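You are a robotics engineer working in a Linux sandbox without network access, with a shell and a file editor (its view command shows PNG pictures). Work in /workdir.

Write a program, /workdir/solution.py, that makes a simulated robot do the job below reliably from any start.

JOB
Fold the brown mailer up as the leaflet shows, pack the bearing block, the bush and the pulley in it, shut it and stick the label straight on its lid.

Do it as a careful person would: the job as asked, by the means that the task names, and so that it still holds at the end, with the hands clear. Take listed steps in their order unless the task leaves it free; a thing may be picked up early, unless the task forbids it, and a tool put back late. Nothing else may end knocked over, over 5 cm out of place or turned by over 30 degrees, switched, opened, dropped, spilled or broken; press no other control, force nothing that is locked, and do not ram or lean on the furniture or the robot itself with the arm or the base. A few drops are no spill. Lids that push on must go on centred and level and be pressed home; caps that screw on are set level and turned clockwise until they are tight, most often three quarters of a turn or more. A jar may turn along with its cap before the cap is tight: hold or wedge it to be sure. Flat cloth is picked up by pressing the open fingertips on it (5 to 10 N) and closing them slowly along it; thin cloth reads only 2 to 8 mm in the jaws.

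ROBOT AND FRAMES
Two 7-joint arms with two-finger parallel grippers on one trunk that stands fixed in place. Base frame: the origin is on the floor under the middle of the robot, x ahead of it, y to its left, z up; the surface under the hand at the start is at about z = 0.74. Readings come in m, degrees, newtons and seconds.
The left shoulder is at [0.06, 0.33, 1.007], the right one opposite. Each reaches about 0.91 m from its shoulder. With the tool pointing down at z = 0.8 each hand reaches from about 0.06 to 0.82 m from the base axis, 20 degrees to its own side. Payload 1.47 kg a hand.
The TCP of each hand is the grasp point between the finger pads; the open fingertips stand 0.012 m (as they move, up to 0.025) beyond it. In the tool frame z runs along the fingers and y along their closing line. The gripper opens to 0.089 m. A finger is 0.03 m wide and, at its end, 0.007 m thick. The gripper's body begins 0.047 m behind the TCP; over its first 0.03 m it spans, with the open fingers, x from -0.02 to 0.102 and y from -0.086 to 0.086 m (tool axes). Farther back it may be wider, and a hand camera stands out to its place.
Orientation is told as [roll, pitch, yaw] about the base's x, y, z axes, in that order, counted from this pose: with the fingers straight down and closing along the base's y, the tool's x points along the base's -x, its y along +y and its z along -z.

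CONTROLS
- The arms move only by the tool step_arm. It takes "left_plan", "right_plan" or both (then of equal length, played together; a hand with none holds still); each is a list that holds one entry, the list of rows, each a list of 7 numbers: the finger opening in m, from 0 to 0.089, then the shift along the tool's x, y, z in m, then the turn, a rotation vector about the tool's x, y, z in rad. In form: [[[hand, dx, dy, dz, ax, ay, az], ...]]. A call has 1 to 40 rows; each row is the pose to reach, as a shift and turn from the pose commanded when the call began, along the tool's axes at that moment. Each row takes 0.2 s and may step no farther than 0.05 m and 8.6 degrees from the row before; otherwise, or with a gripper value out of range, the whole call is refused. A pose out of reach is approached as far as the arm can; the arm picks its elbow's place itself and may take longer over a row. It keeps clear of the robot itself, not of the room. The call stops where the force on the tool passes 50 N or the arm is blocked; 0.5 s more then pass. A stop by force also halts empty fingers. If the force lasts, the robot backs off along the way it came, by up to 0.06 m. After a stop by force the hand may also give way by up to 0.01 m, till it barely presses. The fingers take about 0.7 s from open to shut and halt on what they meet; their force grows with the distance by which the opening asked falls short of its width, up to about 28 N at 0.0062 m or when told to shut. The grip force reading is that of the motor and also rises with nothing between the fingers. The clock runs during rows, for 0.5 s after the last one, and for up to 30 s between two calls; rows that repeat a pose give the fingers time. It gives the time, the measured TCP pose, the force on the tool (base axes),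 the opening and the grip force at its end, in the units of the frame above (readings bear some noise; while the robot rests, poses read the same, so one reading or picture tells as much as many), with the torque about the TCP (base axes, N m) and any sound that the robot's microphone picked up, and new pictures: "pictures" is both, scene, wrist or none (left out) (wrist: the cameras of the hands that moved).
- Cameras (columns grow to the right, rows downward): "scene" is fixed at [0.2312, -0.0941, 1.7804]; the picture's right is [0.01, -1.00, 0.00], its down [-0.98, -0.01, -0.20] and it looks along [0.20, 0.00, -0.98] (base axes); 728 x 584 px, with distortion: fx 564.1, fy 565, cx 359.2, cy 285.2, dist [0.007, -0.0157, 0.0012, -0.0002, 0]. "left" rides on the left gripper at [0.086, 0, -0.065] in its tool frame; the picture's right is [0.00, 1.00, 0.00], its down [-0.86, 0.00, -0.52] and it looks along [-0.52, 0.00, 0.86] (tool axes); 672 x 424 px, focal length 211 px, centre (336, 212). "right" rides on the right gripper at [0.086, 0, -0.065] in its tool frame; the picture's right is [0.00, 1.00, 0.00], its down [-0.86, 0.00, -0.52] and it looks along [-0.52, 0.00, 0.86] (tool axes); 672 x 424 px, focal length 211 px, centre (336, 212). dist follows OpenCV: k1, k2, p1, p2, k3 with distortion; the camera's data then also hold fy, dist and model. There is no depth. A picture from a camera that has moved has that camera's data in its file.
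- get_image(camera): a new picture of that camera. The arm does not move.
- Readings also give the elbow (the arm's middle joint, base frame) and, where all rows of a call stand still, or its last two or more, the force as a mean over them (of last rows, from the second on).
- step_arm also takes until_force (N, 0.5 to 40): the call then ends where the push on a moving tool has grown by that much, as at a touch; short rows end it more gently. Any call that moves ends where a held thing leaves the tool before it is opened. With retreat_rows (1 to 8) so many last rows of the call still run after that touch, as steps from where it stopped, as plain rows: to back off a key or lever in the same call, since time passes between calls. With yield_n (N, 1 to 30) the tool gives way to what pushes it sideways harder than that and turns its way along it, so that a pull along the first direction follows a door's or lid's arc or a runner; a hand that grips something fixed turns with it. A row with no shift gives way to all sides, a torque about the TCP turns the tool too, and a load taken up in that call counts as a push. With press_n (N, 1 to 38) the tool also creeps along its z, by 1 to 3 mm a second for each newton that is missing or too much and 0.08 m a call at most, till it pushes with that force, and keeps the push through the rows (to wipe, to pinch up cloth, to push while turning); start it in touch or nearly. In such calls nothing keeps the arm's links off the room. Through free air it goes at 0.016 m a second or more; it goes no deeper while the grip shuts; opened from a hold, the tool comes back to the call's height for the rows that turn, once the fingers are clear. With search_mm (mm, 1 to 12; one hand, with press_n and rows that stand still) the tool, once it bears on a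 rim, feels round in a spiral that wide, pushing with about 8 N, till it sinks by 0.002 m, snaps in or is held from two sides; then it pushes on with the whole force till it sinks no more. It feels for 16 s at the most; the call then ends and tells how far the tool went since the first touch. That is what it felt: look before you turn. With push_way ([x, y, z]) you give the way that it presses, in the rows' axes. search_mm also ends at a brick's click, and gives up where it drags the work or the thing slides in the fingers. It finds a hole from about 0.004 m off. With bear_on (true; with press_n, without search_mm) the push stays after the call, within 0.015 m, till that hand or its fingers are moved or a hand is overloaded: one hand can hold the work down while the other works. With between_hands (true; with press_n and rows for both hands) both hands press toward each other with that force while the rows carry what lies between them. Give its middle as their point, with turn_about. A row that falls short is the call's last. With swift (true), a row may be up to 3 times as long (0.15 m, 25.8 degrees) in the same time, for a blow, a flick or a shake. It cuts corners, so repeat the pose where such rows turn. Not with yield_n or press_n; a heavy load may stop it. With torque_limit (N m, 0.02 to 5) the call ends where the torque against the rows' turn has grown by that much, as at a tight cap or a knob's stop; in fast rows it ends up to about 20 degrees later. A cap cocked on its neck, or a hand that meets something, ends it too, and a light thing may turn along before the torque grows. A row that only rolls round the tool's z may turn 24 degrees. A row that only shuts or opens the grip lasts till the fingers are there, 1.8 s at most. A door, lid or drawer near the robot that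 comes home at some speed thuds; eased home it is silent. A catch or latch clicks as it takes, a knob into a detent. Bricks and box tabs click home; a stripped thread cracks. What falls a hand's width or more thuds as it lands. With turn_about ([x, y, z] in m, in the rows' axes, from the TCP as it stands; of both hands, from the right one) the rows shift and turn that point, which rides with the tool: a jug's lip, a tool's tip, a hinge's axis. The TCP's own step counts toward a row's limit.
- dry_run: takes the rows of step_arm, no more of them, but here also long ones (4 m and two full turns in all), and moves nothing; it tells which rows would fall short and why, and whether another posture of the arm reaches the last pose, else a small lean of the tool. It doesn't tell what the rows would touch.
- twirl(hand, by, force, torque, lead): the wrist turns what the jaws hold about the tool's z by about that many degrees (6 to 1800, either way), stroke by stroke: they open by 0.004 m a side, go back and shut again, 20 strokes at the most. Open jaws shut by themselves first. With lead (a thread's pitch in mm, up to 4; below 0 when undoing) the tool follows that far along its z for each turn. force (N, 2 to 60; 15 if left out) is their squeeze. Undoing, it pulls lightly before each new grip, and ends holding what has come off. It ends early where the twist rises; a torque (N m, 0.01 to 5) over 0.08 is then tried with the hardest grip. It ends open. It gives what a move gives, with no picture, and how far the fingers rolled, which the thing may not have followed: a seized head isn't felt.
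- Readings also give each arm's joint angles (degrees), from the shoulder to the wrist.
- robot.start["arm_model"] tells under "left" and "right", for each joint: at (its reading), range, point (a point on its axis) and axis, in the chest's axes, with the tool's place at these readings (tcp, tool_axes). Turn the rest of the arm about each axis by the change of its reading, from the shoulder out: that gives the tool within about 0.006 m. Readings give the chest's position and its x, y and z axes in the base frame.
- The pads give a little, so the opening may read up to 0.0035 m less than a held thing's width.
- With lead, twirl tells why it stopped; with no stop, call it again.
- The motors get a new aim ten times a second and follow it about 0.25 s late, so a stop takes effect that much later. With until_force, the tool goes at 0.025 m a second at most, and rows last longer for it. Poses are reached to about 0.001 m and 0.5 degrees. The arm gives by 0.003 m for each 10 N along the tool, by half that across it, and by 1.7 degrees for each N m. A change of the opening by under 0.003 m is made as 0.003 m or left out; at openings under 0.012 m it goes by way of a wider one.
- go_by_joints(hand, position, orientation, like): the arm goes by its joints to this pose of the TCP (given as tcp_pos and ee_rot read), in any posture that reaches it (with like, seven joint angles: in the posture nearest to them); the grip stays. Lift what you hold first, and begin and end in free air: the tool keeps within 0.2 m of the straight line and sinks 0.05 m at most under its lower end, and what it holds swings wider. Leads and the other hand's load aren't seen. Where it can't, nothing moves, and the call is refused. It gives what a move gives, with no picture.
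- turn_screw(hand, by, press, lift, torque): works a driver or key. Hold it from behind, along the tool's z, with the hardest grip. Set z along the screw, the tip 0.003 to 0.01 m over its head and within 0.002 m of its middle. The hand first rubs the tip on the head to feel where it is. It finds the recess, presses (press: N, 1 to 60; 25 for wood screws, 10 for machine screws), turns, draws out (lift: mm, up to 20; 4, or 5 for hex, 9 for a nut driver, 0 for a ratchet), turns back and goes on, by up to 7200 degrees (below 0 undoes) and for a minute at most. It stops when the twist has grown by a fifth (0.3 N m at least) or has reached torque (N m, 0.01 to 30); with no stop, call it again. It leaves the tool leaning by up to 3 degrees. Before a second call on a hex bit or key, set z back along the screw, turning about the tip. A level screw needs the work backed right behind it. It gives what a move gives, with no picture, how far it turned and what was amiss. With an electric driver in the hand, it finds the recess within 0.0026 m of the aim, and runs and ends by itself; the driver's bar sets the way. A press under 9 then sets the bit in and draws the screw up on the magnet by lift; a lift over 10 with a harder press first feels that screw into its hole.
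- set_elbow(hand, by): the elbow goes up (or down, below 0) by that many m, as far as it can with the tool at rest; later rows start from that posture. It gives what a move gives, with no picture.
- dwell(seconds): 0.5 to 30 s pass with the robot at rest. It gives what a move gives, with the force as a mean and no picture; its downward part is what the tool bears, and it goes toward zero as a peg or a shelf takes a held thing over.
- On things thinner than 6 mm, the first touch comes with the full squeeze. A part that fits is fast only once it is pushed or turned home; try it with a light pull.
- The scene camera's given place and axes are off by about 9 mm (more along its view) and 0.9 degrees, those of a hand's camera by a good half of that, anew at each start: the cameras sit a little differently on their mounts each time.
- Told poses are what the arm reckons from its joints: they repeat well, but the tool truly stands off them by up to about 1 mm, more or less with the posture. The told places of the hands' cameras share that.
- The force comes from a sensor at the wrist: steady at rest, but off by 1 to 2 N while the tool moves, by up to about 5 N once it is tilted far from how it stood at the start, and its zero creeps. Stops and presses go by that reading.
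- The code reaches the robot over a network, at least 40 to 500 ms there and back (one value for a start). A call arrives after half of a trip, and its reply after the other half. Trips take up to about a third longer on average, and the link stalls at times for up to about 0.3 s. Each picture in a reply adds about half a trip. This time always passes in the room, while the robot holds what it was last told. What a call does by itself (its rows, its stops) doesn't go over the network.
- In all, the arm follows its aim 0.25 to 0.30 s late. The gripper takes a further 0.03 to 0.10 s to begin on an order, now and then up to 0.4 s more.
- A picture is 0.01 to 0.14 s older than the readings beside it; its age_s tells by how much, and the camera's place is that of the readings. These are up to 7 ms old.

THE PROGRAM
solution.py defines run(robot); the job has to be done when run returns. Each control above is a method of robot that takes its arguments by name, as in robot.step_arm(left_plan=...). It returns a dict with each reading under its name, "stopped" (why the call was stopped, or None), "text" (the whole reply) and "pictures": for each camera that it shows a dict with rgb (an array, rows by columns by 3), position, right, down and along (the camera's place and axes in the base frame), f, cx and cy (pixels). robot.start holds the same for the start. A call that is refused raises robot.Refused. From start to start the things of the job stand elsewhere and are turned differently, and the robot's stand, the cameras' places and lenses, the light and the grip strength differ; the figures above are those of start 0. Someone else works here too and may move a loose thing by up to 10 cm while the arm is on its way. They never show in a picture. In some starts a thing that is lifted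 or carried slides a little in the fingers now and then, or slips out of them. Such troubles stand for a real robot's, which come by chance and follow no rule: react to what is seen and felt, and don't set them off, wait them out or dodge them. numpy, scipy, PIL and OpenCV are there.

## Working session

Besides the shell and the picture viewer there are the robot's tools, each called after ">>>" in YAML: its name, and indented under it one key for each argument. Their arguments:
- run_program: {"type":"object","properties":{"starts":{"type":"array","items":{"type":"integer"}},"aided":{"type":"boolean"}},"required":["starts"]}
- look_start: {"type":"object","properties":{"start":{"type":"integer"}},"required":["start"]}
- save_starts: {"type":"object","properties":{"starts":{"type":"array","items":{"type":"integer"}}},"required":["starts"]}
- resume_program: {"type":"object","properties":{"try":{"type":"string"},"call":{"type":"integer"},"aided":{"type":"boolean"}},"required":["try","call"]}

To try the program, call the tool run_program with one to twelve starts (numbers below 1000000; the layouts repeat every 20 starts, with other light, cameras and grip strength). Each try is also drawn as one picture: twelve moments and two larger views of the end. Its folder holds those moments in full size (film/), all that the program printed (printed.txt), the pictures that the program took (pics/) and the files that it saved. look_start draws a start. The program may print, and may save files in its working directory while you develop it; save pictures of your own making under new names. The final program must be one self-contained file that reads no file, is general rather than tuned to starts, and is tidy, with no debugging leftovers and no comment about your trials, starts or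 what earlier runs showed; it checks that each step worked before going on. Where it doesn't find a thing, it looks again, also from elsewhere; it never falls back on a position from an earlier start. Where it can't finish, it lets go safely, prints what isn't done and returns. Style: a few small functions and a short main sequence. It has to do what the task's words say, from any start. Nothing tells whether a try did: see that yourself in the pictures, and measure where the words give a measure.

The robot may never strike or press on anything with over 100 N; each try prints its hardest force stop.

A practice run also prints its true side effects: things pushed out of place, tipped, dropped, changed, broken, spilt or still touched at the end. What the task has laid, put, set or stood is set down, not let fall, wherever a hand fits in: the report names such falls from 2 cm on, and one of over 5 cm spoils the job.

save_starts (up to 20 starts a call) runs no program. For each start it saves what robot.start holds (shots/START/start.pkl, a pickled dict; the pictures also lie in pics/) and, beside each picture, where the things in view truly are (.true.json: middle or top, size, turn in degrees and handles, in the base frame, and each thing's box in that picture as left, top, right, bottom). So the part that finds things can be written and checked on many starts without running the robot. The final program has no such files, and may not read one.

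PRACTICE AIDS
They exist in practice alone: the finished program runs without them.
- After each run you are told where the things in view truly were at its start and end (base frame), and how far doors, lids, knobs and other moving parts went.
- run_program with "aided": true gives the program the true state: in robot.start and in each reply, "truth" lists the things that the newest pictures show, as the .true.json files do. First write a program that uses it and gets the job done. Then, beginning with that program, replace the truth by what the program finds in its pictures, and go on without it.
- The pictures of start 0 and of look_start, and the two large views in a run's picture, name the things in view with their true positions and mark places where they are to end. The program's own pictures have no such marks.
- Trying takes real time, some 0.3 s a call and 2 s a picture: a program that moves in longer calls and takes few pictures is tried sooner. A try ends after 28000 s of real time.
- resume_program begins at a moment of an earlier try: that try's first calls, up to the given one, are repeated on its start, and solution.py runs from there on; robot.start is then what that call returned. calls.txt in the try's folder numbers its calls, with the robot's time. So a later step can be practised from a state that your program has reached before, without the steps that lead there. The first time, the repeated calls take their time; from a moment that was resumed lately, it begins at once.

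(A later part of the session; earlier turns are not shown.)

```bash
cd /workdir; cat src/d_place.py src/e_fold.py
```

```text
# ---------------------------------------------------------------- trying a step till it has worked

def above(x, y):
    """A frame square to the robot, as near to this place as both hands easily come."""
    return Frame(np.clip(x, 400, 550), np.clip(y, -100, 150), 90)


def hover(hand, box, turn=OUTWARD, z=170):
    return above(*box.origin).stance(hand, 200, -20, z, turn, opening=89)


def stand_back(rig, box, turn=OUTWARD):
    """Take both hands off the mailer, the one that bears least first, to where they see it."""
    low = [hand for hand in sorted(rig.hands, key=lambda hand: hand.force()[2]) if hand.stance[2] < TABLE + 100]
    try:
        for hand in low:
            hand.back_off()
    except Trouble:  # one arm may be in the other's way
        for hand in reversed(low):
            hand.back_off()
    rig.together({hand: np.r_[hover(hand, box, turn)[:6], hand.stance[6]] for hand in rig.hands},
                 {hand: hover(hand, box, turn) for hand in rig.hands})
    for hand in rig.hands:
        if hand.astray():
            with suppress(Trouble):
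                hand.jump(hand.stance)
        hand.tare()


def inspect(rig, box, worked=()):
    """Stand back and find the mailer, from other places and in a wider search if need be."""
    for turn, search in ((OUTWARD, 36), (AHEAD, 36), (OUTWARD, 180), (AHEAD, 180)):
        try:
            stand_back(rig, box, turn)
        except Trouble as trouble:
            print(f'stand back: {trouble}')
            continue
        if box.locate(look(*rig.hands), worked, search):
            return
    raise Trouble('lost sight of the mailer')


def insist(rig, box, what, work, flaps=(), done=None, tries=5):
    """Do some work on these flaps and look at the outcome, until it is done (or, with no such test, has met no trouble)."""
    for _ in range(tries):
        smooth = True
        try:
            work()
        except Trouble as trouble:
            print(f'{what}: {trouble}')
            smooth = False
        inspect(rig, box, flaps)
        if done() if done else smooth:
            return
    raise Trouble(f'could not {what}')


def moved(box, *hands, worked=(), by=7):
    """Look at the mailer again. Tells whether it no longer lies where it was seen."""
    before = box.pose[:3].copy()
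    box.locate(look(*hands), worked)
    return np.linalg.norm((box.pose[:3] - before) * (1, 1, 2)) > by


def confirm(box, *hands, **options):
    if moved(box, *hands, **options):
        raise Trouble('the mailer has moved')


# ---------------------------------------------------------------- finding the things

HUB = (0.0, 37.0)  # middle of the smallest circle round the blank


def survey(rig):
    """Find the blank, and true the hands' cameras on it."""
    views = [View(hand, rig.reply['pictures'][hand.name]) for hand in rig.hands]
    box = Mailer(500, 0, 0)
    box.seek(views, 200, 180)
    for height in (210, 260, 190):
        middle = above(*box.point(*HUB)[:2])
        for turn in (AHEAD, OUTWARD):
            rig.together({hand: middle.stance(hand, 150, 0, height, turn, opening=89) for hand in rig.hands})
            views += look(*rig.hands)
        box.seek(views[-4:], 200, 180)
        if min(fit_edges(box, views, np.r_[20, 20, 5, box.pose[3:]], rig.hands)) > 0.6:
            return box, views
        views = []
    raise Trouble('could not find the mailer')


def scout(hand, what, find):
    """Look for a thing from several places over the hand's side of the table."""
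    for x, y, turn in ((450, 330, AHEAD), (560, 250, AHEAD), (420, 430, INWARD), (480, 330, OUTWARD), (450, 220, INWARD)):
        hand.go(hand.shifted(z=TABLE + 260 - hand.stance[2]), Frame(x, 0, 90).stance(hand, y, 0, 260, turn, opening=89), rest=2)
        found = find(look(hand))
        if found:
            return found
    raise Trouble(f'could not find the {what}')


# ---------------------------------------------------------------- bringing the blank into place

SLIGHT = 15.0  # a turn that is made on the way, without calling at the pivot


def course(box, goal, pivot):
    """Small steps that take the blank to the pivot, turn it there and take it on to the goal."""
    turn = wrap(goal.yaw - box.yaw)
    marks = [np.r_[box.point(*HUB)[:2], 0]] + [np.r_[pivot, 0], np.r_[pivot, turn]] * int(abs(turn) > SLIGHT)
    marks.append(np.r_[goal.point(*HUB)[:2], turn])
    steps = [marks[0]]
    for start, end in zip(marks, marks[1:]):
        steps += list(np.linspace(start, end, int(np.linalg.norm((end - start) * (1, 1, 3)) / 9) + 2)[1:])
    return [Mailer(*(step[:2] - turned(HUB, box.yaw + step[2])), box.yaw + step[2]) for step in steps]


def drag(rig, box, place):
    """Press a hand on the middle of the blank and draw it toward a place."""
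    def stance(xy, z, force=0):
        return hand.pushing(Frame(*xy, 90).stance(hand, 0, 0, z, AHEAD, opening=40), force)

    hub = box.point(*HUB)[:2]
    hand, other = sorted(rig.hands, key=lambda hand: hand.side * hub[1])
    other.go(hover(other, Frame(*min(hub, place, key=lambda xy: other.side * xy[1]), 90), z=200))
    hand.go(stance(hub, 130), stance(hub, 14), rest=1)
    confirm(box, other)
    hand.go((stance(hub, 3, 10), 5), (stance(place, 3, 10), 12), rest=1)
    box.pose[:2] += 0.8 * (place - hub)


def slide(rig, box, goal, pivot, feeder, edge):
    """Take the blank along its course as far as one grip allows, or drag it where there is no room for that grip.

    The closed hands stand in opposite corners between an ear and a side flap, lower where these hang over the table's edge.
    """
    turn = wrap(goal.yaw - box.yaw)
    way = np.copysign(1, turn)
    flip = 180 * (abs(wrap(box.yaw - 90 - 20 * way)) > 90)

    def corners(step, gap=0.0, z=-0.7):
        frame = Frame(*step.origin, step.yaw + flip)
        stances = {hand: frame.stance(hand, 154 + gap, hand.side * way * (72 + gap), z, AHEAD, (-12, 0)) for hand in rig.hands}
        return {hand: stance - vec(0, 0, np.interp(edge - stance[0], (30, 80), (0, 3)), 0, 0, 0, 0) for hand, stance in stances.items()}

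    def at_ease(step):
        leans = [np.hypot(*stance[4:6]) for stance in corners(step).values()]
        room = min(-cv2.pointPolygonTest(feeder, tuple(stance[:2]), True) for stance in corners(step, 12).values())
        return max(leans) < 17 and room > 45 and way * wrap(step.yaw + flip - 90) < 118

    steps = list(takewhile(at_ease, course(box, goal, pivot)))
    if len(steps) < 2:
        return drag(rig, box, pivot if abs(turn) > SLIGHT else goal.point(*HUB)[:2])
    rig.together(corners(box, 12, 130), corners(box, 12, 14))
    confirm(box, *rig.hands)
    rig.together((corners(box, 12), 4), (corners(box), 4), *[corners(step) for step in steps + steps[-1:] * 3],
                 *[corners(steps[-1], 4, z) for z in (3, 110)])
    box.pose[:3] = steps[-1].pose[:3]


def make_room(rig, parts, steps, views):
    """Set aside the parts that lie in the way of the blank or of the hands round it."""
    taken = [step.solids()[..., :2].reshape(-1, 2) for step in steps]
    taken.append([steps[-1].point(270, y)[:2] for y in (-170, 140)])
    hull = cv2.convexHull(np.concatenate(taken).astype('f4'))
    bare = cv2.erode((plan_of(views, 0, lambda view: view.bare) > 0.5).astype('u1'), np.ones((55, 55)))
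    spots = [spot for spot in PLAN[::5, ::5][bare[::5, ::5] > 0] if spot[0] < 640 and spot[1] > steps[-1].origin[1]
             and cv2.pointPolygonTest(hull, tuple(spot), True) < -70]
    for name, part in parts.items():
        if cv2.pointPolygonTest(hull, tuple(part.origin), True) > -55:
            def cost(spot):
                nearest = min(np.linalg.norm(spot - other.origin) for other in parts.values() if other is not part)
                return np.linalg.norm(spot - part.origin) + 20 * max(105 - nearest, 0)

            if spots:
                set_aside(rig.left, parts, name, Frame(*min(spots, key=cost), 90))


def prepare(rig):
    """Find everything and bring the blank before the robot, lid toward it, with room to work."""
    box, views = survey(rig)
    edge = find_edge(views[-2:])
    label = find_label(views, edge) or scout(rig.right, 'label', lambda views: find_label(views, edge))
    parts = {name: find_part(views, name) or scout(rig.left, name, lambda views: find_part(views, name)) for name in PARTS}
    feeder = np.array([label.point(x, y)[:2] for x, y in ((-60, 33), (60, 33), (60, -110), (-60, -110))], 'f4')
    goal = Frame(np.clip(470, edge + 125, edge + 245), max(feeder[:, 1].max() + 320, -10), 90)
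    pivot = vec(np.clip(420, edge + 70, edge + 205), max(feeder[:, 1].max() + 270, 0))
    make_room(rig, parts, course(box, goal, pivot), views)
    inspect(rig, box)
    insist(rig, box, 'slide the blank into place', lambda: slide(rig, box, goal, pivot, feeder, edge), [],
           lambda: np.abs(goal.local(box.origin)).max() < 15 and abs(wrap(box.yaw - goal.yaw)) < 4, tries=10)
    return box, parts, label, edge


# ---------------------------------------------------------------- standing the front and back walls and their ears

def hold(hand, box, x, y, turn, lean, opening, force, brace=(0, 0), worked=()):
    """Press the card down at a place, braced against the other hand's push."""
    hand.go(*[box.stance(hand, x, y - aside, z, turn, lean, opening) for aside, z in ((25, 110), (0, 14))], rest=2)
    hand.tare()
    hand.go(box.stance(hand, x, y, 2.5, turn, lean, opening), step=6)
    hand.bear(box.direction(hand, *brace) + vec(0, 0, force), 4)
    confirm(box, hand.rig.other(hand), worked=worked, by=12)


def lever(hand, box, stance, outward, force, angle, follow=1.0, step=49):
    """Lift a flap by the friction of the fingertips on its edge; stance(lift, out, up) follows that edge."""
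    def push(lift):
        return force * (heading(lift)[0] * box.direction(hand, *outward) + vec(0, 0, heading(lift)[1]))

    hand.go(stance(0, 7, 90), stance(0, 7, 10), rest=2)
    hand.tare()
    hand.go((stance(0, 7, 0), 6), (stance(0, 0, 0), 2.5))
    hand.bear(push(0) + vec(0, 0, 1.8), 0.12 * force + 0.4)
    offset = hand.stance[:3] - stance(0, 0, 0)[:3] + hand.give(push(0))
    hand.go(*[stance(lift, 0, 0) + np.r_[offset - hand.give(push(follow * lift)), 0, 0, 0, 0]
              for lift in (2, 5.5, *np.linspace(0, angle, int(angle / 10.5) + 2)[1:])], step=step)
    hand.go(stance(angle, 4, 4), stance(angle, 18, 10))


def pry(hand, box, crease, force, angle):
    """Lift the front edge of the blank about a crease, so that the crease keeps a first bend."""
    def stance(lift, out, up):
        reach, z = (117 + crease) * heading(lift)
        return box.stance(hand, 32, crease - reach - 7 - out, z + up - 1.8, OUTWARD)

    hand.go(box.stance(hand, 120, -130, 130, OUTWARD))
    lever(hand, box, stance, (0, -1), force, angle)
    hand.go(box.stance(hand, 150, -110, 190, OUTWARD), hover(hand, box), rest=2)


def swing(length, angle):
    """Fingertip place (outward from the crease, height) that holds a wall at an angle."""
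    cos, sin = heading(angle)
    if angle <= 90:
        return length * cos + 1.5 * sin + 13, max(2.0, length * sin - np.interp(angle, (45, 80), (30, 15)))
    proud = 1.5 + max(0.0, 6 * sin + 9 * cos)
    return (length - 15) * cos + proud * sin + 7, 1.5 + (length - 15) * sin - proud * cos


def sweep(hand, box, way, start, touch):
    """Swing the front (way -1) or back wall (way 1) as far over as it goes, and hold it there till the crease has set.

    touch(angle) tells at which x and how far from the crease the fingertips push.
    """
    def stance(angle, out=0.0, up=0.0):
        x, length = touch(angle)
        reach, z = swing(length, angle)
        return box.stance(hand, x, way * (54 + reach + out), z + up, OUTWARD, (12, 0))

    def arc(first, last):
        return [stance(angle) for angle in np.linspace(first, last, int(abs(last - first) / 9) + 2)]

    hand.go(box.stance(hand, 210, way * (54 + swing(touch(start)[1], start)[0]), 150, OUTWARD),
            stance(start, 15, 70), stance(start, 15, 12), (stance(start, 8), 10), *arc(start, 126), *arc(126, 140), (stance(153), 5), step=30)
    hand.rig.order(hand.rig.robot.dwell, seconds=20)
    hand.go(*arc(144, 72), stance(72, 15), stance(72, 15, 40), box.stance(hand, 220, way * 90, 170, OUTWARD), step=35)


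def fold_ear(hand, box, way):
    """Swing the ear of the front (way -1) or back wall (way 1) right round to that wall, on the hand's own side."""
    def stance(x, y, z=9):
        return box.stance(hand, x, way * y, z, AHEAD, (50, 0))

    hand.go(stance(190, 82, 90), stance(164, 90, 20), (stance(134, 90), 20),
            *[(stance(x, y), 15) for x, y in ((132, 62), (125, 46), (113, 33), (98, 23), (80, 20), (66, 25), (62, 31))], rest=2)
    hand.go(stance(66, 24), stance(90, 20), stance(120, 20, 30), stance(170, 20, 90), step=25)


def start_creases(worker, holder, box):
    if box[BACK] < 8:
        hold(holder, box, -15, 90, OUTWARD, (8, 6), 16, 28, (0, 3))
        pry(worker, box, 54, 8, 72)
        box.bent([BACK], 20)
        holder.back_off()
    hold(holder, box, -28, 30, OUTWARD, (8, 5), 10, 28, (0, 7), [BACK])
    if box[BACK] < 8:
        raise Trouble('the back wall kept no bend')
    if box[FRONT] < 15:
        pry(worker, box, -54, 14, 68)
        box.bent([FRONT], 30)


def stand_walls(rig, box):
    def stand(hand, flap, way, touch):
        def work():
            hold(rig.other(hand), box, 187, 0, OUTWARD, (8, 0), 66, 28, worked=[flap])
            sweep(hand, box, way, max(box[flap] - 10, 14), touch)
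            box.bent([flap], 82)

        insist(rig, box, f'stand the {flap[0]}', work, [flap], lambda: box[flap] >= 72)

    insist(rig, box, 'start the creases', lambda: start_creases(rig.left, rig.right, box), [BACK, FRONT],
           lambda: box[BACK] >= 12 and box[FRONT] >= 15, tries=8)
    farther = rig.right if box.origin[1] > 30 else rig.left
    stand(farther, BACK, 1, lambda angle: [np.interp(angle, (126, 140), ends) for ends in ((110, 55), (158, 63))])
    stand(rig.left, FRONT, -1, lambda angle: (-60, 63))


def fold_ears(rig, box, hand):
    ears = {1: ('back ear', hand.side), -1: ('front ear', hand.side)}

    def work():
        hold(rig.other(hand), box, 35, -6, AHEAD, (8, 0), 20, 30)
        for way, ear in ears.items():
            fold_ear(hand, box, way)
            box.bent([ear], 88)

    insist(rig, box, 'fold the ears in', work, ears.values(), lambda: min(box[ear] for ear in ears.values()) >= 60)


# ---------------------------------------------------------------- rolling the side walls in

def lift_flap(hand, box):
    """Bend the end of the side flap up, so that a finger fits under it."""
    def stance(lift, out, up):
        reach, z = 64.3 * heading(lift)
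        return box.padded(hand, 166 + reach + out, z + up + 0.6, 24, 10, 1)

    hand.go(box.stance(hand, 240, 0, 120, AHEAD, opening=24))
    lever(hand, box, stance, (1, 0), 8, 54, 0.6, 12)
    hand.go(stance(0, 30, 60))


def roll_side(hand, box):
    """Raise the side flap from below, roll its end over the ears and take it between the fingers."""
    def outer(x, z, opening=36, lean=20):
        return box.padded(hand, x, z, opening, lean, 1)

    def rising(angle, radius=109):
        return outer(*(vec(98.3, 1.5) + radius * heading(angle)))

    def over(angle, opening, lean):
        return outer(*(vec(96.5, 71.3) + 47 * heading(angle)), opening, lean)

    def inner(x, z, opening, lean=0):
        return box.padded(hand, x, z, opening, lean, -1)

    hand.go(outer(240, 70), outer(236, 6), rest=1)
    hand.go((rising(2, 125), 5), *[(rising(angle, radius), 10) for angle, radius in ((10, 121), (20, 117), (30, 113), (45, 109))],
            *[(rising(angle), 14) for angle in (55, 65, 75, 85, 95, 108)], rest=2)
    hand.go(over(150, 36, 25), over(175, 36, 30), over(175, 0, 30), outer(52, 76, 0, 0), inner(51, 77, 58, -3), step=10, rest=3)
    hand.go(inner(50, 55, 58), inner(60, 37, 42.5), step=10, rest=2)


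def raise_side(hand, box):
    """Push a half-rolled side flap upright again and take it between the fingers."""
    def outer(angle, opening=75, lean=45, radius=45):
        return box.padded(hand, *(vec(101, 1.5) + radius * heading(angle)), opening, lean, 1)

    hand.go(outer(45, radius=170), outer(14, radius=125), outer(18, radius=95), rest=1)
    hand.go(*[outer(angle) for angle in (40, 55, 70, 80, 90)], outer(90, 58, 25), outer(90, 51, 0),
            box.padded(hand, 102.5, 37, 42.5, 0, 1), step=10, rest=2)


def draw_walls(hand, box):
    """Pull the front and back walls upright, so that their ears fit under a side wall's top.

    The fingers press on the tips of the ears on the hand's own side, and close as these go down.
    """
    def stance(z, opening, lean, force=0):
        return hand.pushing(box.centred(hand, 98, 1, z, OUTWARD, (0, lean), opening), force)

    hand.go(stance(130, 46, -10), stance(90, 46, -8), rest=2)
    confirm(box, hand.rig.other(hand))
    hand.go(stance(90, 46, -8), stance(70, 46, -3), rest=2)
    hand.tare()
    for way in ((61, 46, -3, 3), (59, 39, -4, 6), (57, 32, -5, 9), (55, 25, -6, 12), (52, 18, -7, 17)):
        hand.go(stance(*way), rest=2)
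    if hand.force()[2] < 8:
        raise Trouble('the fingers lost the ears')
    hand.back_off()
    hand.go(box.stance(hand, 110, -20, 120, AHEAD, opening=20))


def astride(hand, box, inner, outer, z, force=0, y=26):
    """The stance with a finger on either side of a side wall, leaning away from the lid."""
    return hand.pushing(box.stance(hand, (inner + outer) / 2, y, z, AHEAD, (0, -32), outer - inner), force)


def squeeze(hand, box, *ways, step=6):
    hand.go(*[astride(hand, box, *way) for way in ways], step=step, rest=2)


def flatten_side(hand, box):
    """Press the top of the side wall down over the ears."""
    squeeze(hand, box, (64, 101, 30, 0, 16), (70, 101, 19), (78, 101, 18))
    squeeze(hand, box, (78, 101, 13, 15), (68, 105, 10, 20), (66, 105, 9, 22))
    squeeze(hand, box, (67, 103, 14), (72, 101, 18))


def seat_side(hand, box):
    """Press the inner wall home until its tabs click. They meet their slots only within a millimetre, so several gaps are tried."""
    for gap in (9, 10, 8, 9.5, 11, 7):
        pinch = 95 - gap / 2, 95 + gap / 2
        squeeze(hand, box, (84, 104, 19))
        squeeze(hand, box, (*pinch, 16))
        squeeze(hand, box, (*pinch, 12, 8), (*pinch, 10, 22), step=1.5)
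        if hand.force()[2] < 12:
            raise Trouble('the side wall is not between the fingers')
        if hand.rig.clicks < 2:
            squeeze(hand, box, (88, 102, 10, 20), (88, 102, 12, 8), (*pinch, 10, 24), step=1.5)
        if hand.rig.clicks >= 2:
            return squeeze(hand, box, (88, 102, 9, 24))
    raise Trouble('the tabs did not click')


def hold_wall(hand, box):
    """Hold the mailer down by its finished side wall."""
    hand.go(box.stance(hand, 150, -10, 130, AHEAD, opening=45),
            *[astride(hand, box, *way) for way in ((70, 115, 90), (78, 108, 24), (80, 108, 15), (92, 98.5, 15))], rest=1)
    hand.go(astride(hand, box, 92, 98.5, 10, 15), step=6, rest=2)
    confirm(box, hand.rig.other(hand))


def close_side(rig, box, hand, first):
    holder = rig.other(hand)
    flaps, ears = side_flaps(hand.side), [('front ear', hand.side), ('back ear', hand.side)]

    def work():
        if first:
            draw_walls(holder, box)
            hold(holder, box, 35, -6, AHEAD, (8, 0), 20, 30)
        else:
            hold_wall(holder, box)
        outer, ridge, inner = box.pose[places(flaps)]
        if outer > 15:
            raise_side(hand, box)
        else:
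            if outer + ridge + inner < 25:
                lift_flap(hand, box)
            box.bent(flaps, 50)
            roll_side(hand, box)
        try:
            flatten_side(hand, box)
            seat_side(hand, box)
        finally:  # a wall that is not locked would spring open and wedge between the fingers
            hand.go(np.r_[hand.measured()[:6], 40] + vec(0, 0, 8, 0, 0, 0, 0), hand.shifted(z=TABLE + 45 - hand.stance[2], opening=89), step=8)
        box.bent(flaps + ears + [FRONT, BACK], 90)

    rig.clicks = 0
    insist(rig, box, 'lock a side wall', work, flaps[:1] + [FRONT, BACK] * first, lambda: rig.clicks >= 2 and box[flaps[0]] > 80)
    box.locked(flaps + ears + [FRONT, BACK] * (not first))


def fold(rig, box):
    stand_walls(rig, box)
    for hand in rig.hands:
        fold_ears(rig, box, hand)
    close_side(rig, box, rig.left, first=True)
    close_side(rig, box, rig.right, first=False)
```

```bash
cd /workdir; cat src/f_pack.py src/g_lid.py src/h_label.py src/i_main.py
```

```text
# ---------------------------------------------------------------- handling the parts

PARTS = {  # colour, width in the jaws, where along it they grip, their place in the mailer and their lean there
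    'bearing block': ('blue', 38, -9, (50, -6), (-9, -5)),
    'bush': ('brass', 31, 0, (0, 23), (0, -18)),
    'pulley': ('red', 49, 0, (-45, -9), (9, -3)),
}
GRIP_HEIGHT = 4.5


def grip_frame(parts, name):
    """The frame to grip a part in: across the block, and for a round part clear of its neighbours."""
    part = parts[name]
    if name == 'bearing block':
        return part

    def room(frame):
        return min(75, *[np.linalg.norm(frame.point(x, 0)[:2] - other.origin)
                         for x in (-45, 45) for other in parts.values() if other is not part])

    return max((Frame(*part.origin, yaw) for yaw in (90, 60, 120, 30, 150, 0)), key=room)


def pick(hand, parts, name):
    """Find a part where it now lies, grip it and lift it clear of the others."""
    _, width, along, _, lean = PARTS[name]

    def stance(z, opening=width + 30):
        return grip_frame(parts, name).stance(hand, 0, along, z, AHEAD, (0, lean[1]), opening)

    for _ in range(7):
        hand.go(hand.shifted(z=max(0, TABLE + 120 - hand.stance[2])), stance(120, 89), rest=2)
        expected = parts[name]
        parts[name] = find_part(look(hand), name) or scout(hand, name, lambda views: find_part(views, name))
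        if np.linalg.norm(parts[name].origin - expected.origin) > 20:
            continue
        hand.go(stance(60), stance(26), rest=1)
        if hand.go(stance(GRIP_HEIGHT), step=6, until_force=5):
            continue
        hand.go(hand.shifted(opening=width - 9))
        if hand.holds():
            hand.go(hand.shifted(z=30), step=15, rest=1)
        if hand.holds():
            return
        hand.go(hand.shifted(opening=width + 30))
    raise Trouble(f'could not pick up the {name}')


def set_down(hand, stance):
    """Lower what the hand holds until it touches, and let go; stance(z, opening) is the way down."""
    hand.go(stance(GRIP_HEIGHT + 14, hand.stance[6]), step=20, rest=1)
    if not hand.holds():
        raise Trouble('it slipped out')
    hand.go(stance(GRIP_HEIGHT - 2, hand.stance[6]), step=4, until_force=3)
    hand.go(hand.shifted(opening=hand.opening() + 7))
    hand.go(stance(60, hand.stance[6]), stance(100, hand.stance[6]))


def set_on_table(hand, name, spot, height):
    """Carry a part at this height to a spot on the table and set it down."""
    _, _, along, _, lean = PARTS[name]

    def stance(z, opening):
        return spot.stance(hand, 0, along, z, AHEAD, (0, lean[1]), opening)

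    hand.go(hand.shifted(z=max(0, TABLE + height - hand.stance[2])), stance(height, hand.stance[6]), step=30)
    set_down(hand, stance)


def set_aside(hand, parts, name, spot):
    for _ in range(4):
        pick(hand, parts, name)
        try:
            set_on_table(hand, name, spot, 30)
            parts[name] = spot
            return
        except Trouble as trouble:
            print(f'set the {name} aside: {trouble}')
            if hand.holds():
                return set_on_table(hand, name, grip_frame(parts, name), 30)
            parts[name] = Frame(*(parts[name].origin + spot.origin) / 2, 90)
    raise Trouble(f'could not set the {name} aside')


def packed(rig, box, parts, name):
    """Look into the mailer for a part."""
    rig.left.go(box.stance(rig.left, 60, -30, 170, OUTWARD, opening=89), rest=2)
    part = find_part(look(*rig.hands), name, 14)
    parts[name] = part or parts[name]
    return part is not None and (np.abs(box.local(part.origin)) < (85, 50)).all()


def pack_part(rig, box, parts, name):
    hand = rig.left
    _, width, _, (x, y), lean = PARTS[name]

    def stance(z, opening):
        return box.stance(hand, x + lean[0] * z / 114, y - max(z - 75, 0), z + 3, AHEAD, lean, opening)

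    def work():
        hand.go(hover(hand, box, AHEAD, 140))
        pick(hand, parts, name)
        try:
            hand.go(*[box.stance(hand, 175, y - 25, z, AHEAD, (0, lean[1]), width - 9) for z in (35, 85)], step=30)
            for _ in range(3):
                hand.go(stance(80, width - 9), step=30, rest=1)
                if not moved(box, rig.right):
                    break
            set_down(hand, stance)
        finally:
            if hand.holds():
                set_on_table(hand, name, grip_frame(parts, name), 85)

    insist(rig, box, f'pack the {name}', work, [], lambda: packed(rig, box, parts, name), tries=7)


def pack(rig, box, parts):
    for name in PARTS:
        pack_part(rig, box, parts, name)
    for name in PARTS:
        if not packed(rig, box, parts, name):
            pack_part(rig, box, parts, name)


# ---------------------------------------------------------------- shutting the lid

def hold_top(hand, box):
    """Hold the mailer down by the top of a side wall, clear of the lid and its wings."""
    def stance(z, force=0):
        return hand.pushing(box.padded(hand, 96.5, z, 24, 40, -1), force)

    hand.go(box.stance(hand, 200, 0, 150, AHEAD, (20, 0), 24), box.stance(hand, 150, 0, 110, AHEAD, (40, 0), 24), stance(76), rest=1)
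    hand.go(stance(66), stance(65.5, 20), step=5, rest=2)
    confirm(box, hand.rig.other(hand))


def bend_tuck(hand, box):
    """Take the tuck between the fingers from the side and turn it forward about its crease."""
    def stance(angle, x=62, opening=5):
        cos, sin = heading(angle)
        return box.centred(hand, x, 52 - 33 * sin, 169 + 33 * cos, INWARD + angle, (90, 0), opening)

    hand.go(hover(hand, box, INWARD, 220), stance(0, 150, 36), stance(0, 62, 36), stance(0), rest=2)
    hand.go(*[stance(angle) for angle in np.linspace(0, 120, 16)[1:]], rest=2)
    hand.go(*[stance(angle) for angle in np.linspace(120, 63, 5)[1:]], stance(63, 62, 24), stance(63, 170, 24))


def bend_wing(hand, box):
    """Push the wing round from behind and pinch it flat against the lid."""
    def stance(angle, out=0.0, behind=0.0):
        cos, sin = heading(angle)
        pad = 52.5 - 40 * sin + 1.5 * cos + np.interp(angle, (0, 40, 80, 100, 150, 180), (13, 8, 7, 0, 0, 2))
        opening = np.interp(angle, (100, 150, 180), (56, 27, 0))
        return box.centred(hand, 93 + 40 * cos + 1.5 * sin + out, pad + opening / 2 + behind, 108 + out / 2, INWARD, (60, 0), opening)

    hand.go(hover(hand, box, INWARD, 200), stance(0, 60, 12), stance(0, 0, 12), rest=1)
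    hand.go(*[stance(angle) for angle in np.linspace(0, 180, 21)], step=12, rest=2)
    hand.go(*[stance(angle) for angle in (150, 130, 110, 90, 75)], stance(75, 70), step=25)


def on_lid(lid, along, under):
    """Where (y, z) a point of the lid is, counted from its crease, when it is shut by this angle."""
    cos, sin = heading(lid)
    return vec(54 - along * sin - under * cos, 64.5 + along * cos - under * sin)


def close_lid(hand, box):
    """Bring the lid down with one finger, pinch the tuck in behind the front wall with the other and press it home."""
    def behind(lid, lean, opening, up=0.0):
        y, z = on_lid(lid, 76.5, -1.5 - up) + opening / 2 * heading(lean) * (-1, 1)
        return box.centred(hand, 0, y, z, OUTWARD, (0, lean), opening)

    def pinch(lid, tuck):
        cos, sin = heading(tuck)
        gap = on_lid(lid, 104.5 + 30 * cos + 1.5 * sin, 30 * sin - 1.5 * cos) - on_lid(lid, 76.5, -1.5)
        return behind(lid, np.degrees(np.arctan2(gap[1], -gap[0])), np.linalg.norm(gap))

    start = behind(np.clip(box[LID] - 5, 0, 45), 20, 89, 8)
    hand.go(hover(hand, box, OUTWARD, 245), start + vec(0, 0, 90, 0, 0, 0, 0), start, rest=1)
    for ways in ([behind(lid, 20, 89) for lid in np.linspace(np.clip(box[LID] - 5, 0, 45), 50, 6)],
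                 [behind(50, 20, 60)] + [pinch(50, tuck) for tuck in (60, 75, 90, 102, 112, 124)],
                 [pinch(56, 124), pinch(62, 122), pinch(67, 114)],
                 [behind(68, 10, 50), behind(75, 20, 45, 1), behind(82, 20, 45, 2)],
                 [behind(90, 20, 45, 2), behind(93, 20, 45, 2)]):
        hand.go(*ways, step=10, rest=2)
    hand.go(behind(90, 20, 45, 60), step=20)


def angle_on_lid(hand, box, flap):
    """See the tuck or a wing from before the lid, where it stands out unless it is bent far enough."""
    hand.go(hover(hand, box, AHEAD, 225), box.stance(hand, 90, -40, 225, AHEAD, opening=89), rest=2)
    box.scan(look(hand), flap)
    hand.go(hover(hand, box, AHEAD, 225), hover(hand, box))
    return box[flap]


def shut(rig, box):
    def bend(hand, flap, work, angle, least):
        def step():
            hold_top(rig.other(hand), box)
            box.bent([flap], angle)
            work(hand, box)

        insist(rig, box, f'bend the {flap[0]}', step, [], lambda: angle_on_lid(hand, box, flap) >= least)

    def close():
        hold_top(rig.right, box)
        close_lid(rig.left, box)
        box.bent([LID, TUCK], 90)

    bend(rig.right, TUCK, bend_tuck, 60, 35)
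    for hand in (rig.right, rig.left):
        bend(hand, ('wing', hand.side), bend_wing, 93, 68)
    insist(rig, box, 'shut the lid', close, [LID, TUCK], lambda: box[LID] > 79 and box[TUCK] > 70)
    box.locked(list(box.loose))


# ---------------------------------------------------------------- the label

LID_TOP = 65.5
LABEL_PLACE = 18.5  # along the mailer
PINCH = (25.0, 27.5)  # where the fingertips take the label: toward the hand's side, and toward its foot
LABEL_LEAN = 55.0


def label_hand(rig, label):
    """The hand whose wrist is most at ease at its end of the label."""
    def strain(hand):
        return abs(np.linalg.norm(label.point(-hand.side * 246, 28, 247) - np.r_[hand.shoulder, 1007]) - 480)

    return min(rig.hands, key=strain)


def take_label(rig, label, edge):
    """Pinch the label by the corner that stands out over the feeder, and peel it off. Gives the hand that has it."""
    def stance(x, z, opening=0, y=PINCH[1]):
        return label.centred(hand, x, y, z, AHEAD, (LABEL_LEAN, 0), opening)

    rig.right.go(label.stance(rig.right, 0, 10, 190, AHEAD, opening=89), rest=2)
    label.pose = (find_label(look(rig.right), edge) or scout(rig.right, 'label', lambda views: find_label(views, edge))).pose
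    hand = label_hand(rig, label)
    if hand is rig.left:
        rig.right.go(Frame(430, label.origin[1], 90).stance(rig.right, 240, 0, 220, OUTWARD, opening=89))
    hand.go(stance(70, 190, 30), stance(70, 115, 30), rest=2)
    if not Label(*label.pose).fits(look(hand), (2, 3)):
        raise Trouble('the label is not where it was seen')
    hand.go(stance(70, 82, 30), (stance(PINCH[0], 75, 30), 12), rest=2)
    hand.go(stance(PINCH[0], 75, 12), stance(PINCH[0], 82, 6), step=3, rest=1)
    hand.go(stance(PINCH[0], 82))
    hand.go((stance(PINCH[0], 90), 3), (stance(PINCH[0], 110, 0, 35), 5), (stance(PINCH[0], 170, 0, 35), 15))
    return hand


def over_lid(hand, aim, angle, out=0.0, up=0.0, opening=0):
    """The stance that holds the label at an angle, with its far edge on the lid."""
    x, z = vec(-45, LID_TOP) + 68 * heading(angle)
    return aim.centred(hand, x + out, PINCH[1], z + up, AHEAD, (LABEL_LEAN, 0), opening)


def aim_label(hand, box):
    """Carry the label over the lid and see how it sits in the fingers. Gives the frame to lay it by."""
    other = hand.rig.other(hand)
    for _ in range(3):
        aim = Frame(*box.point(LABEL_PLACE, 0)[:2], box.yaw)
        hand.go(over_lid(hand, aim, 55, up=50), step=20)
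        other.go(box.stance(other, 115 + hand.side * LABEL_PLACE, 10, 185, AHEAD, opening=89))
        hand.go(over_lid(hand, aim, 55, up=12), step=10, rest=2)
        if not moved(box, other):
            break
    x, z = vec(-45, LID_TOP + 12) + 68 * heading(55) - PINCH[0] * heading(90 - LABEL_LEAN)
    expected = aim.point(-hand.side * x, 0)[:2]
    held = Label(*expected, aim.yaw, z, hand.side * (LABEL_LEAN - 90))
    if not held.fits(look(other), (2, 8)):
        raise Trouble('the label is not in the fingers')
    along, across = aim.local(expected) - aim.local(held.origin)
    along -= np.clip(along, -5, 5)  # so much may be the label's droop
    return Frame(*box.point(LABEL_PLACE + along, across)[:2], box.yaw + aim.yaw - held.yaw)


def lay_label(hand, box):
    """Land the label's far edge on the lid, pin it with the other hand and lay the rest down."""
    other, aim = hand.rig.other(hand), aim_label(hand, box)

    def pin(z):
        return box.stance(other, 33 + hand.side * LABEL_PLACE, 0, z, AHEAD, (10, 0))

    hand.go((over_lid(hand, aim, 55), 10), *[over_lid(hand, aim, angle) for angle in (40, 28, 18)], step=4, rest=1)
    other.go(pin(130), pin(LID_TOP + 12), rest=1)
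    other.go(pin(LID_TOP - 6), step=3, until_force=6)
    other.go(other.shifted(z=-2), step=2)
    hand.go(over_lid(hand, aim, 8), step=4, rest=1)
    hand.go(over_lid(hand, aim, 9, opening=10), rest=1)
    hand.go(over_lid(hand, aim, 9, 40, 8, 10), step=4)
    hand.go(box.stance(hand, 150, 0, 140, AHEAD, (LABEL_LEAN, 0), 10))


def laid_label(rig, box):
    """The label as it lies on the lid, or None."""
    views = look(*rig.hands)
    white = PLAN[(plan_of(views, LID_TOP, lambda view: view.bare) > 0.5) & (np.abs(box.local(PLAN)) < (82, 46)).all(-1)]
    if len(white) < 400:
        return None
    middle, _, angle = cv2.minAreaRect(white.astype('f4'))
    label = Label(*middle, box.yaw + wrap(angle - box.yaw, 90), LID_TOP, 0)
    return label if label.fits(views) else None


def press_label(hand, box):
    """Press the label on all over."""
    def stance(x, y, z):
        return label.stance(hand, x, y, z, AHEAD)

    label = laid_label(hand.rig, box)
    if not label:
        raise Trouble('the label is not seen on the lid')
    hand.go(stance(33, -16, 130), stance(33, -16, LID_TOP + 20), rest=1)
    confirm(box, hand.rig.other(hand))
    for x in (33, 16, 0, -16, -33):
        for y in (-16, 16):
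            hand.go(stance(x, y, LID_TOP + 12), rest=1)
            if not hand.go(stance(x, y, LID_TOP - 8), step=3, until_force=6):
                raise Trouble('the lid is not under the fingers')
            hand.go(stance(x, y, LID_TOP + 12))


def stick_label(rig, box, label, edge):
    insist(rig, box, 'lay the label on the lid', lambda: lay_label(take_label(rig, label, edge), box), [], lambda: laid_label(rig, box), tries=4)
    insist(rig, box, 'press the label on', lambda: press_label(rig.left, box))
    label = laid_label(rig, box)
    if not label or abs(wrap(label.yaw - box.yaw)) > 5 or np.linalg.norm(box.local(label.origin) - (LABEL_PLACE, 0)) > 12:
        raise Trouble('the label does not lie straight in its place')


# ---------------------------------------------------------------- the job

def let_go(rig):
    """Take both hands off whatever they touch and lift them clear."""
    for hand in rig.hands:
        with suppress(Trouble):
            hand.back_off()
            hand.go(hand.shifted(z=max(0, TABLE + 200 - hand.stance[2])))


def run(robot):
    rig = Rig(robot)
    undone = ['fold the mailer', 'pack the parts', 'shut the lid', 'stick the label on']
    try:
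        box, parts, label, edge = prepare(rig)
        fold(rig, box)
        undone.pop(0)
        pack(rig, box, parts)
        undone.pop(0)
        shut(rig, box)
        undone.pop(0)
        stick_label(rig, box, label, edge)
        print('The mailer is folded, packed, shut and labelled.')
    except Trouble as trouble:
        let_go(rig)
        print(f'Gave up: {trouble}. Not done: {", ".join(undone)}.')
```

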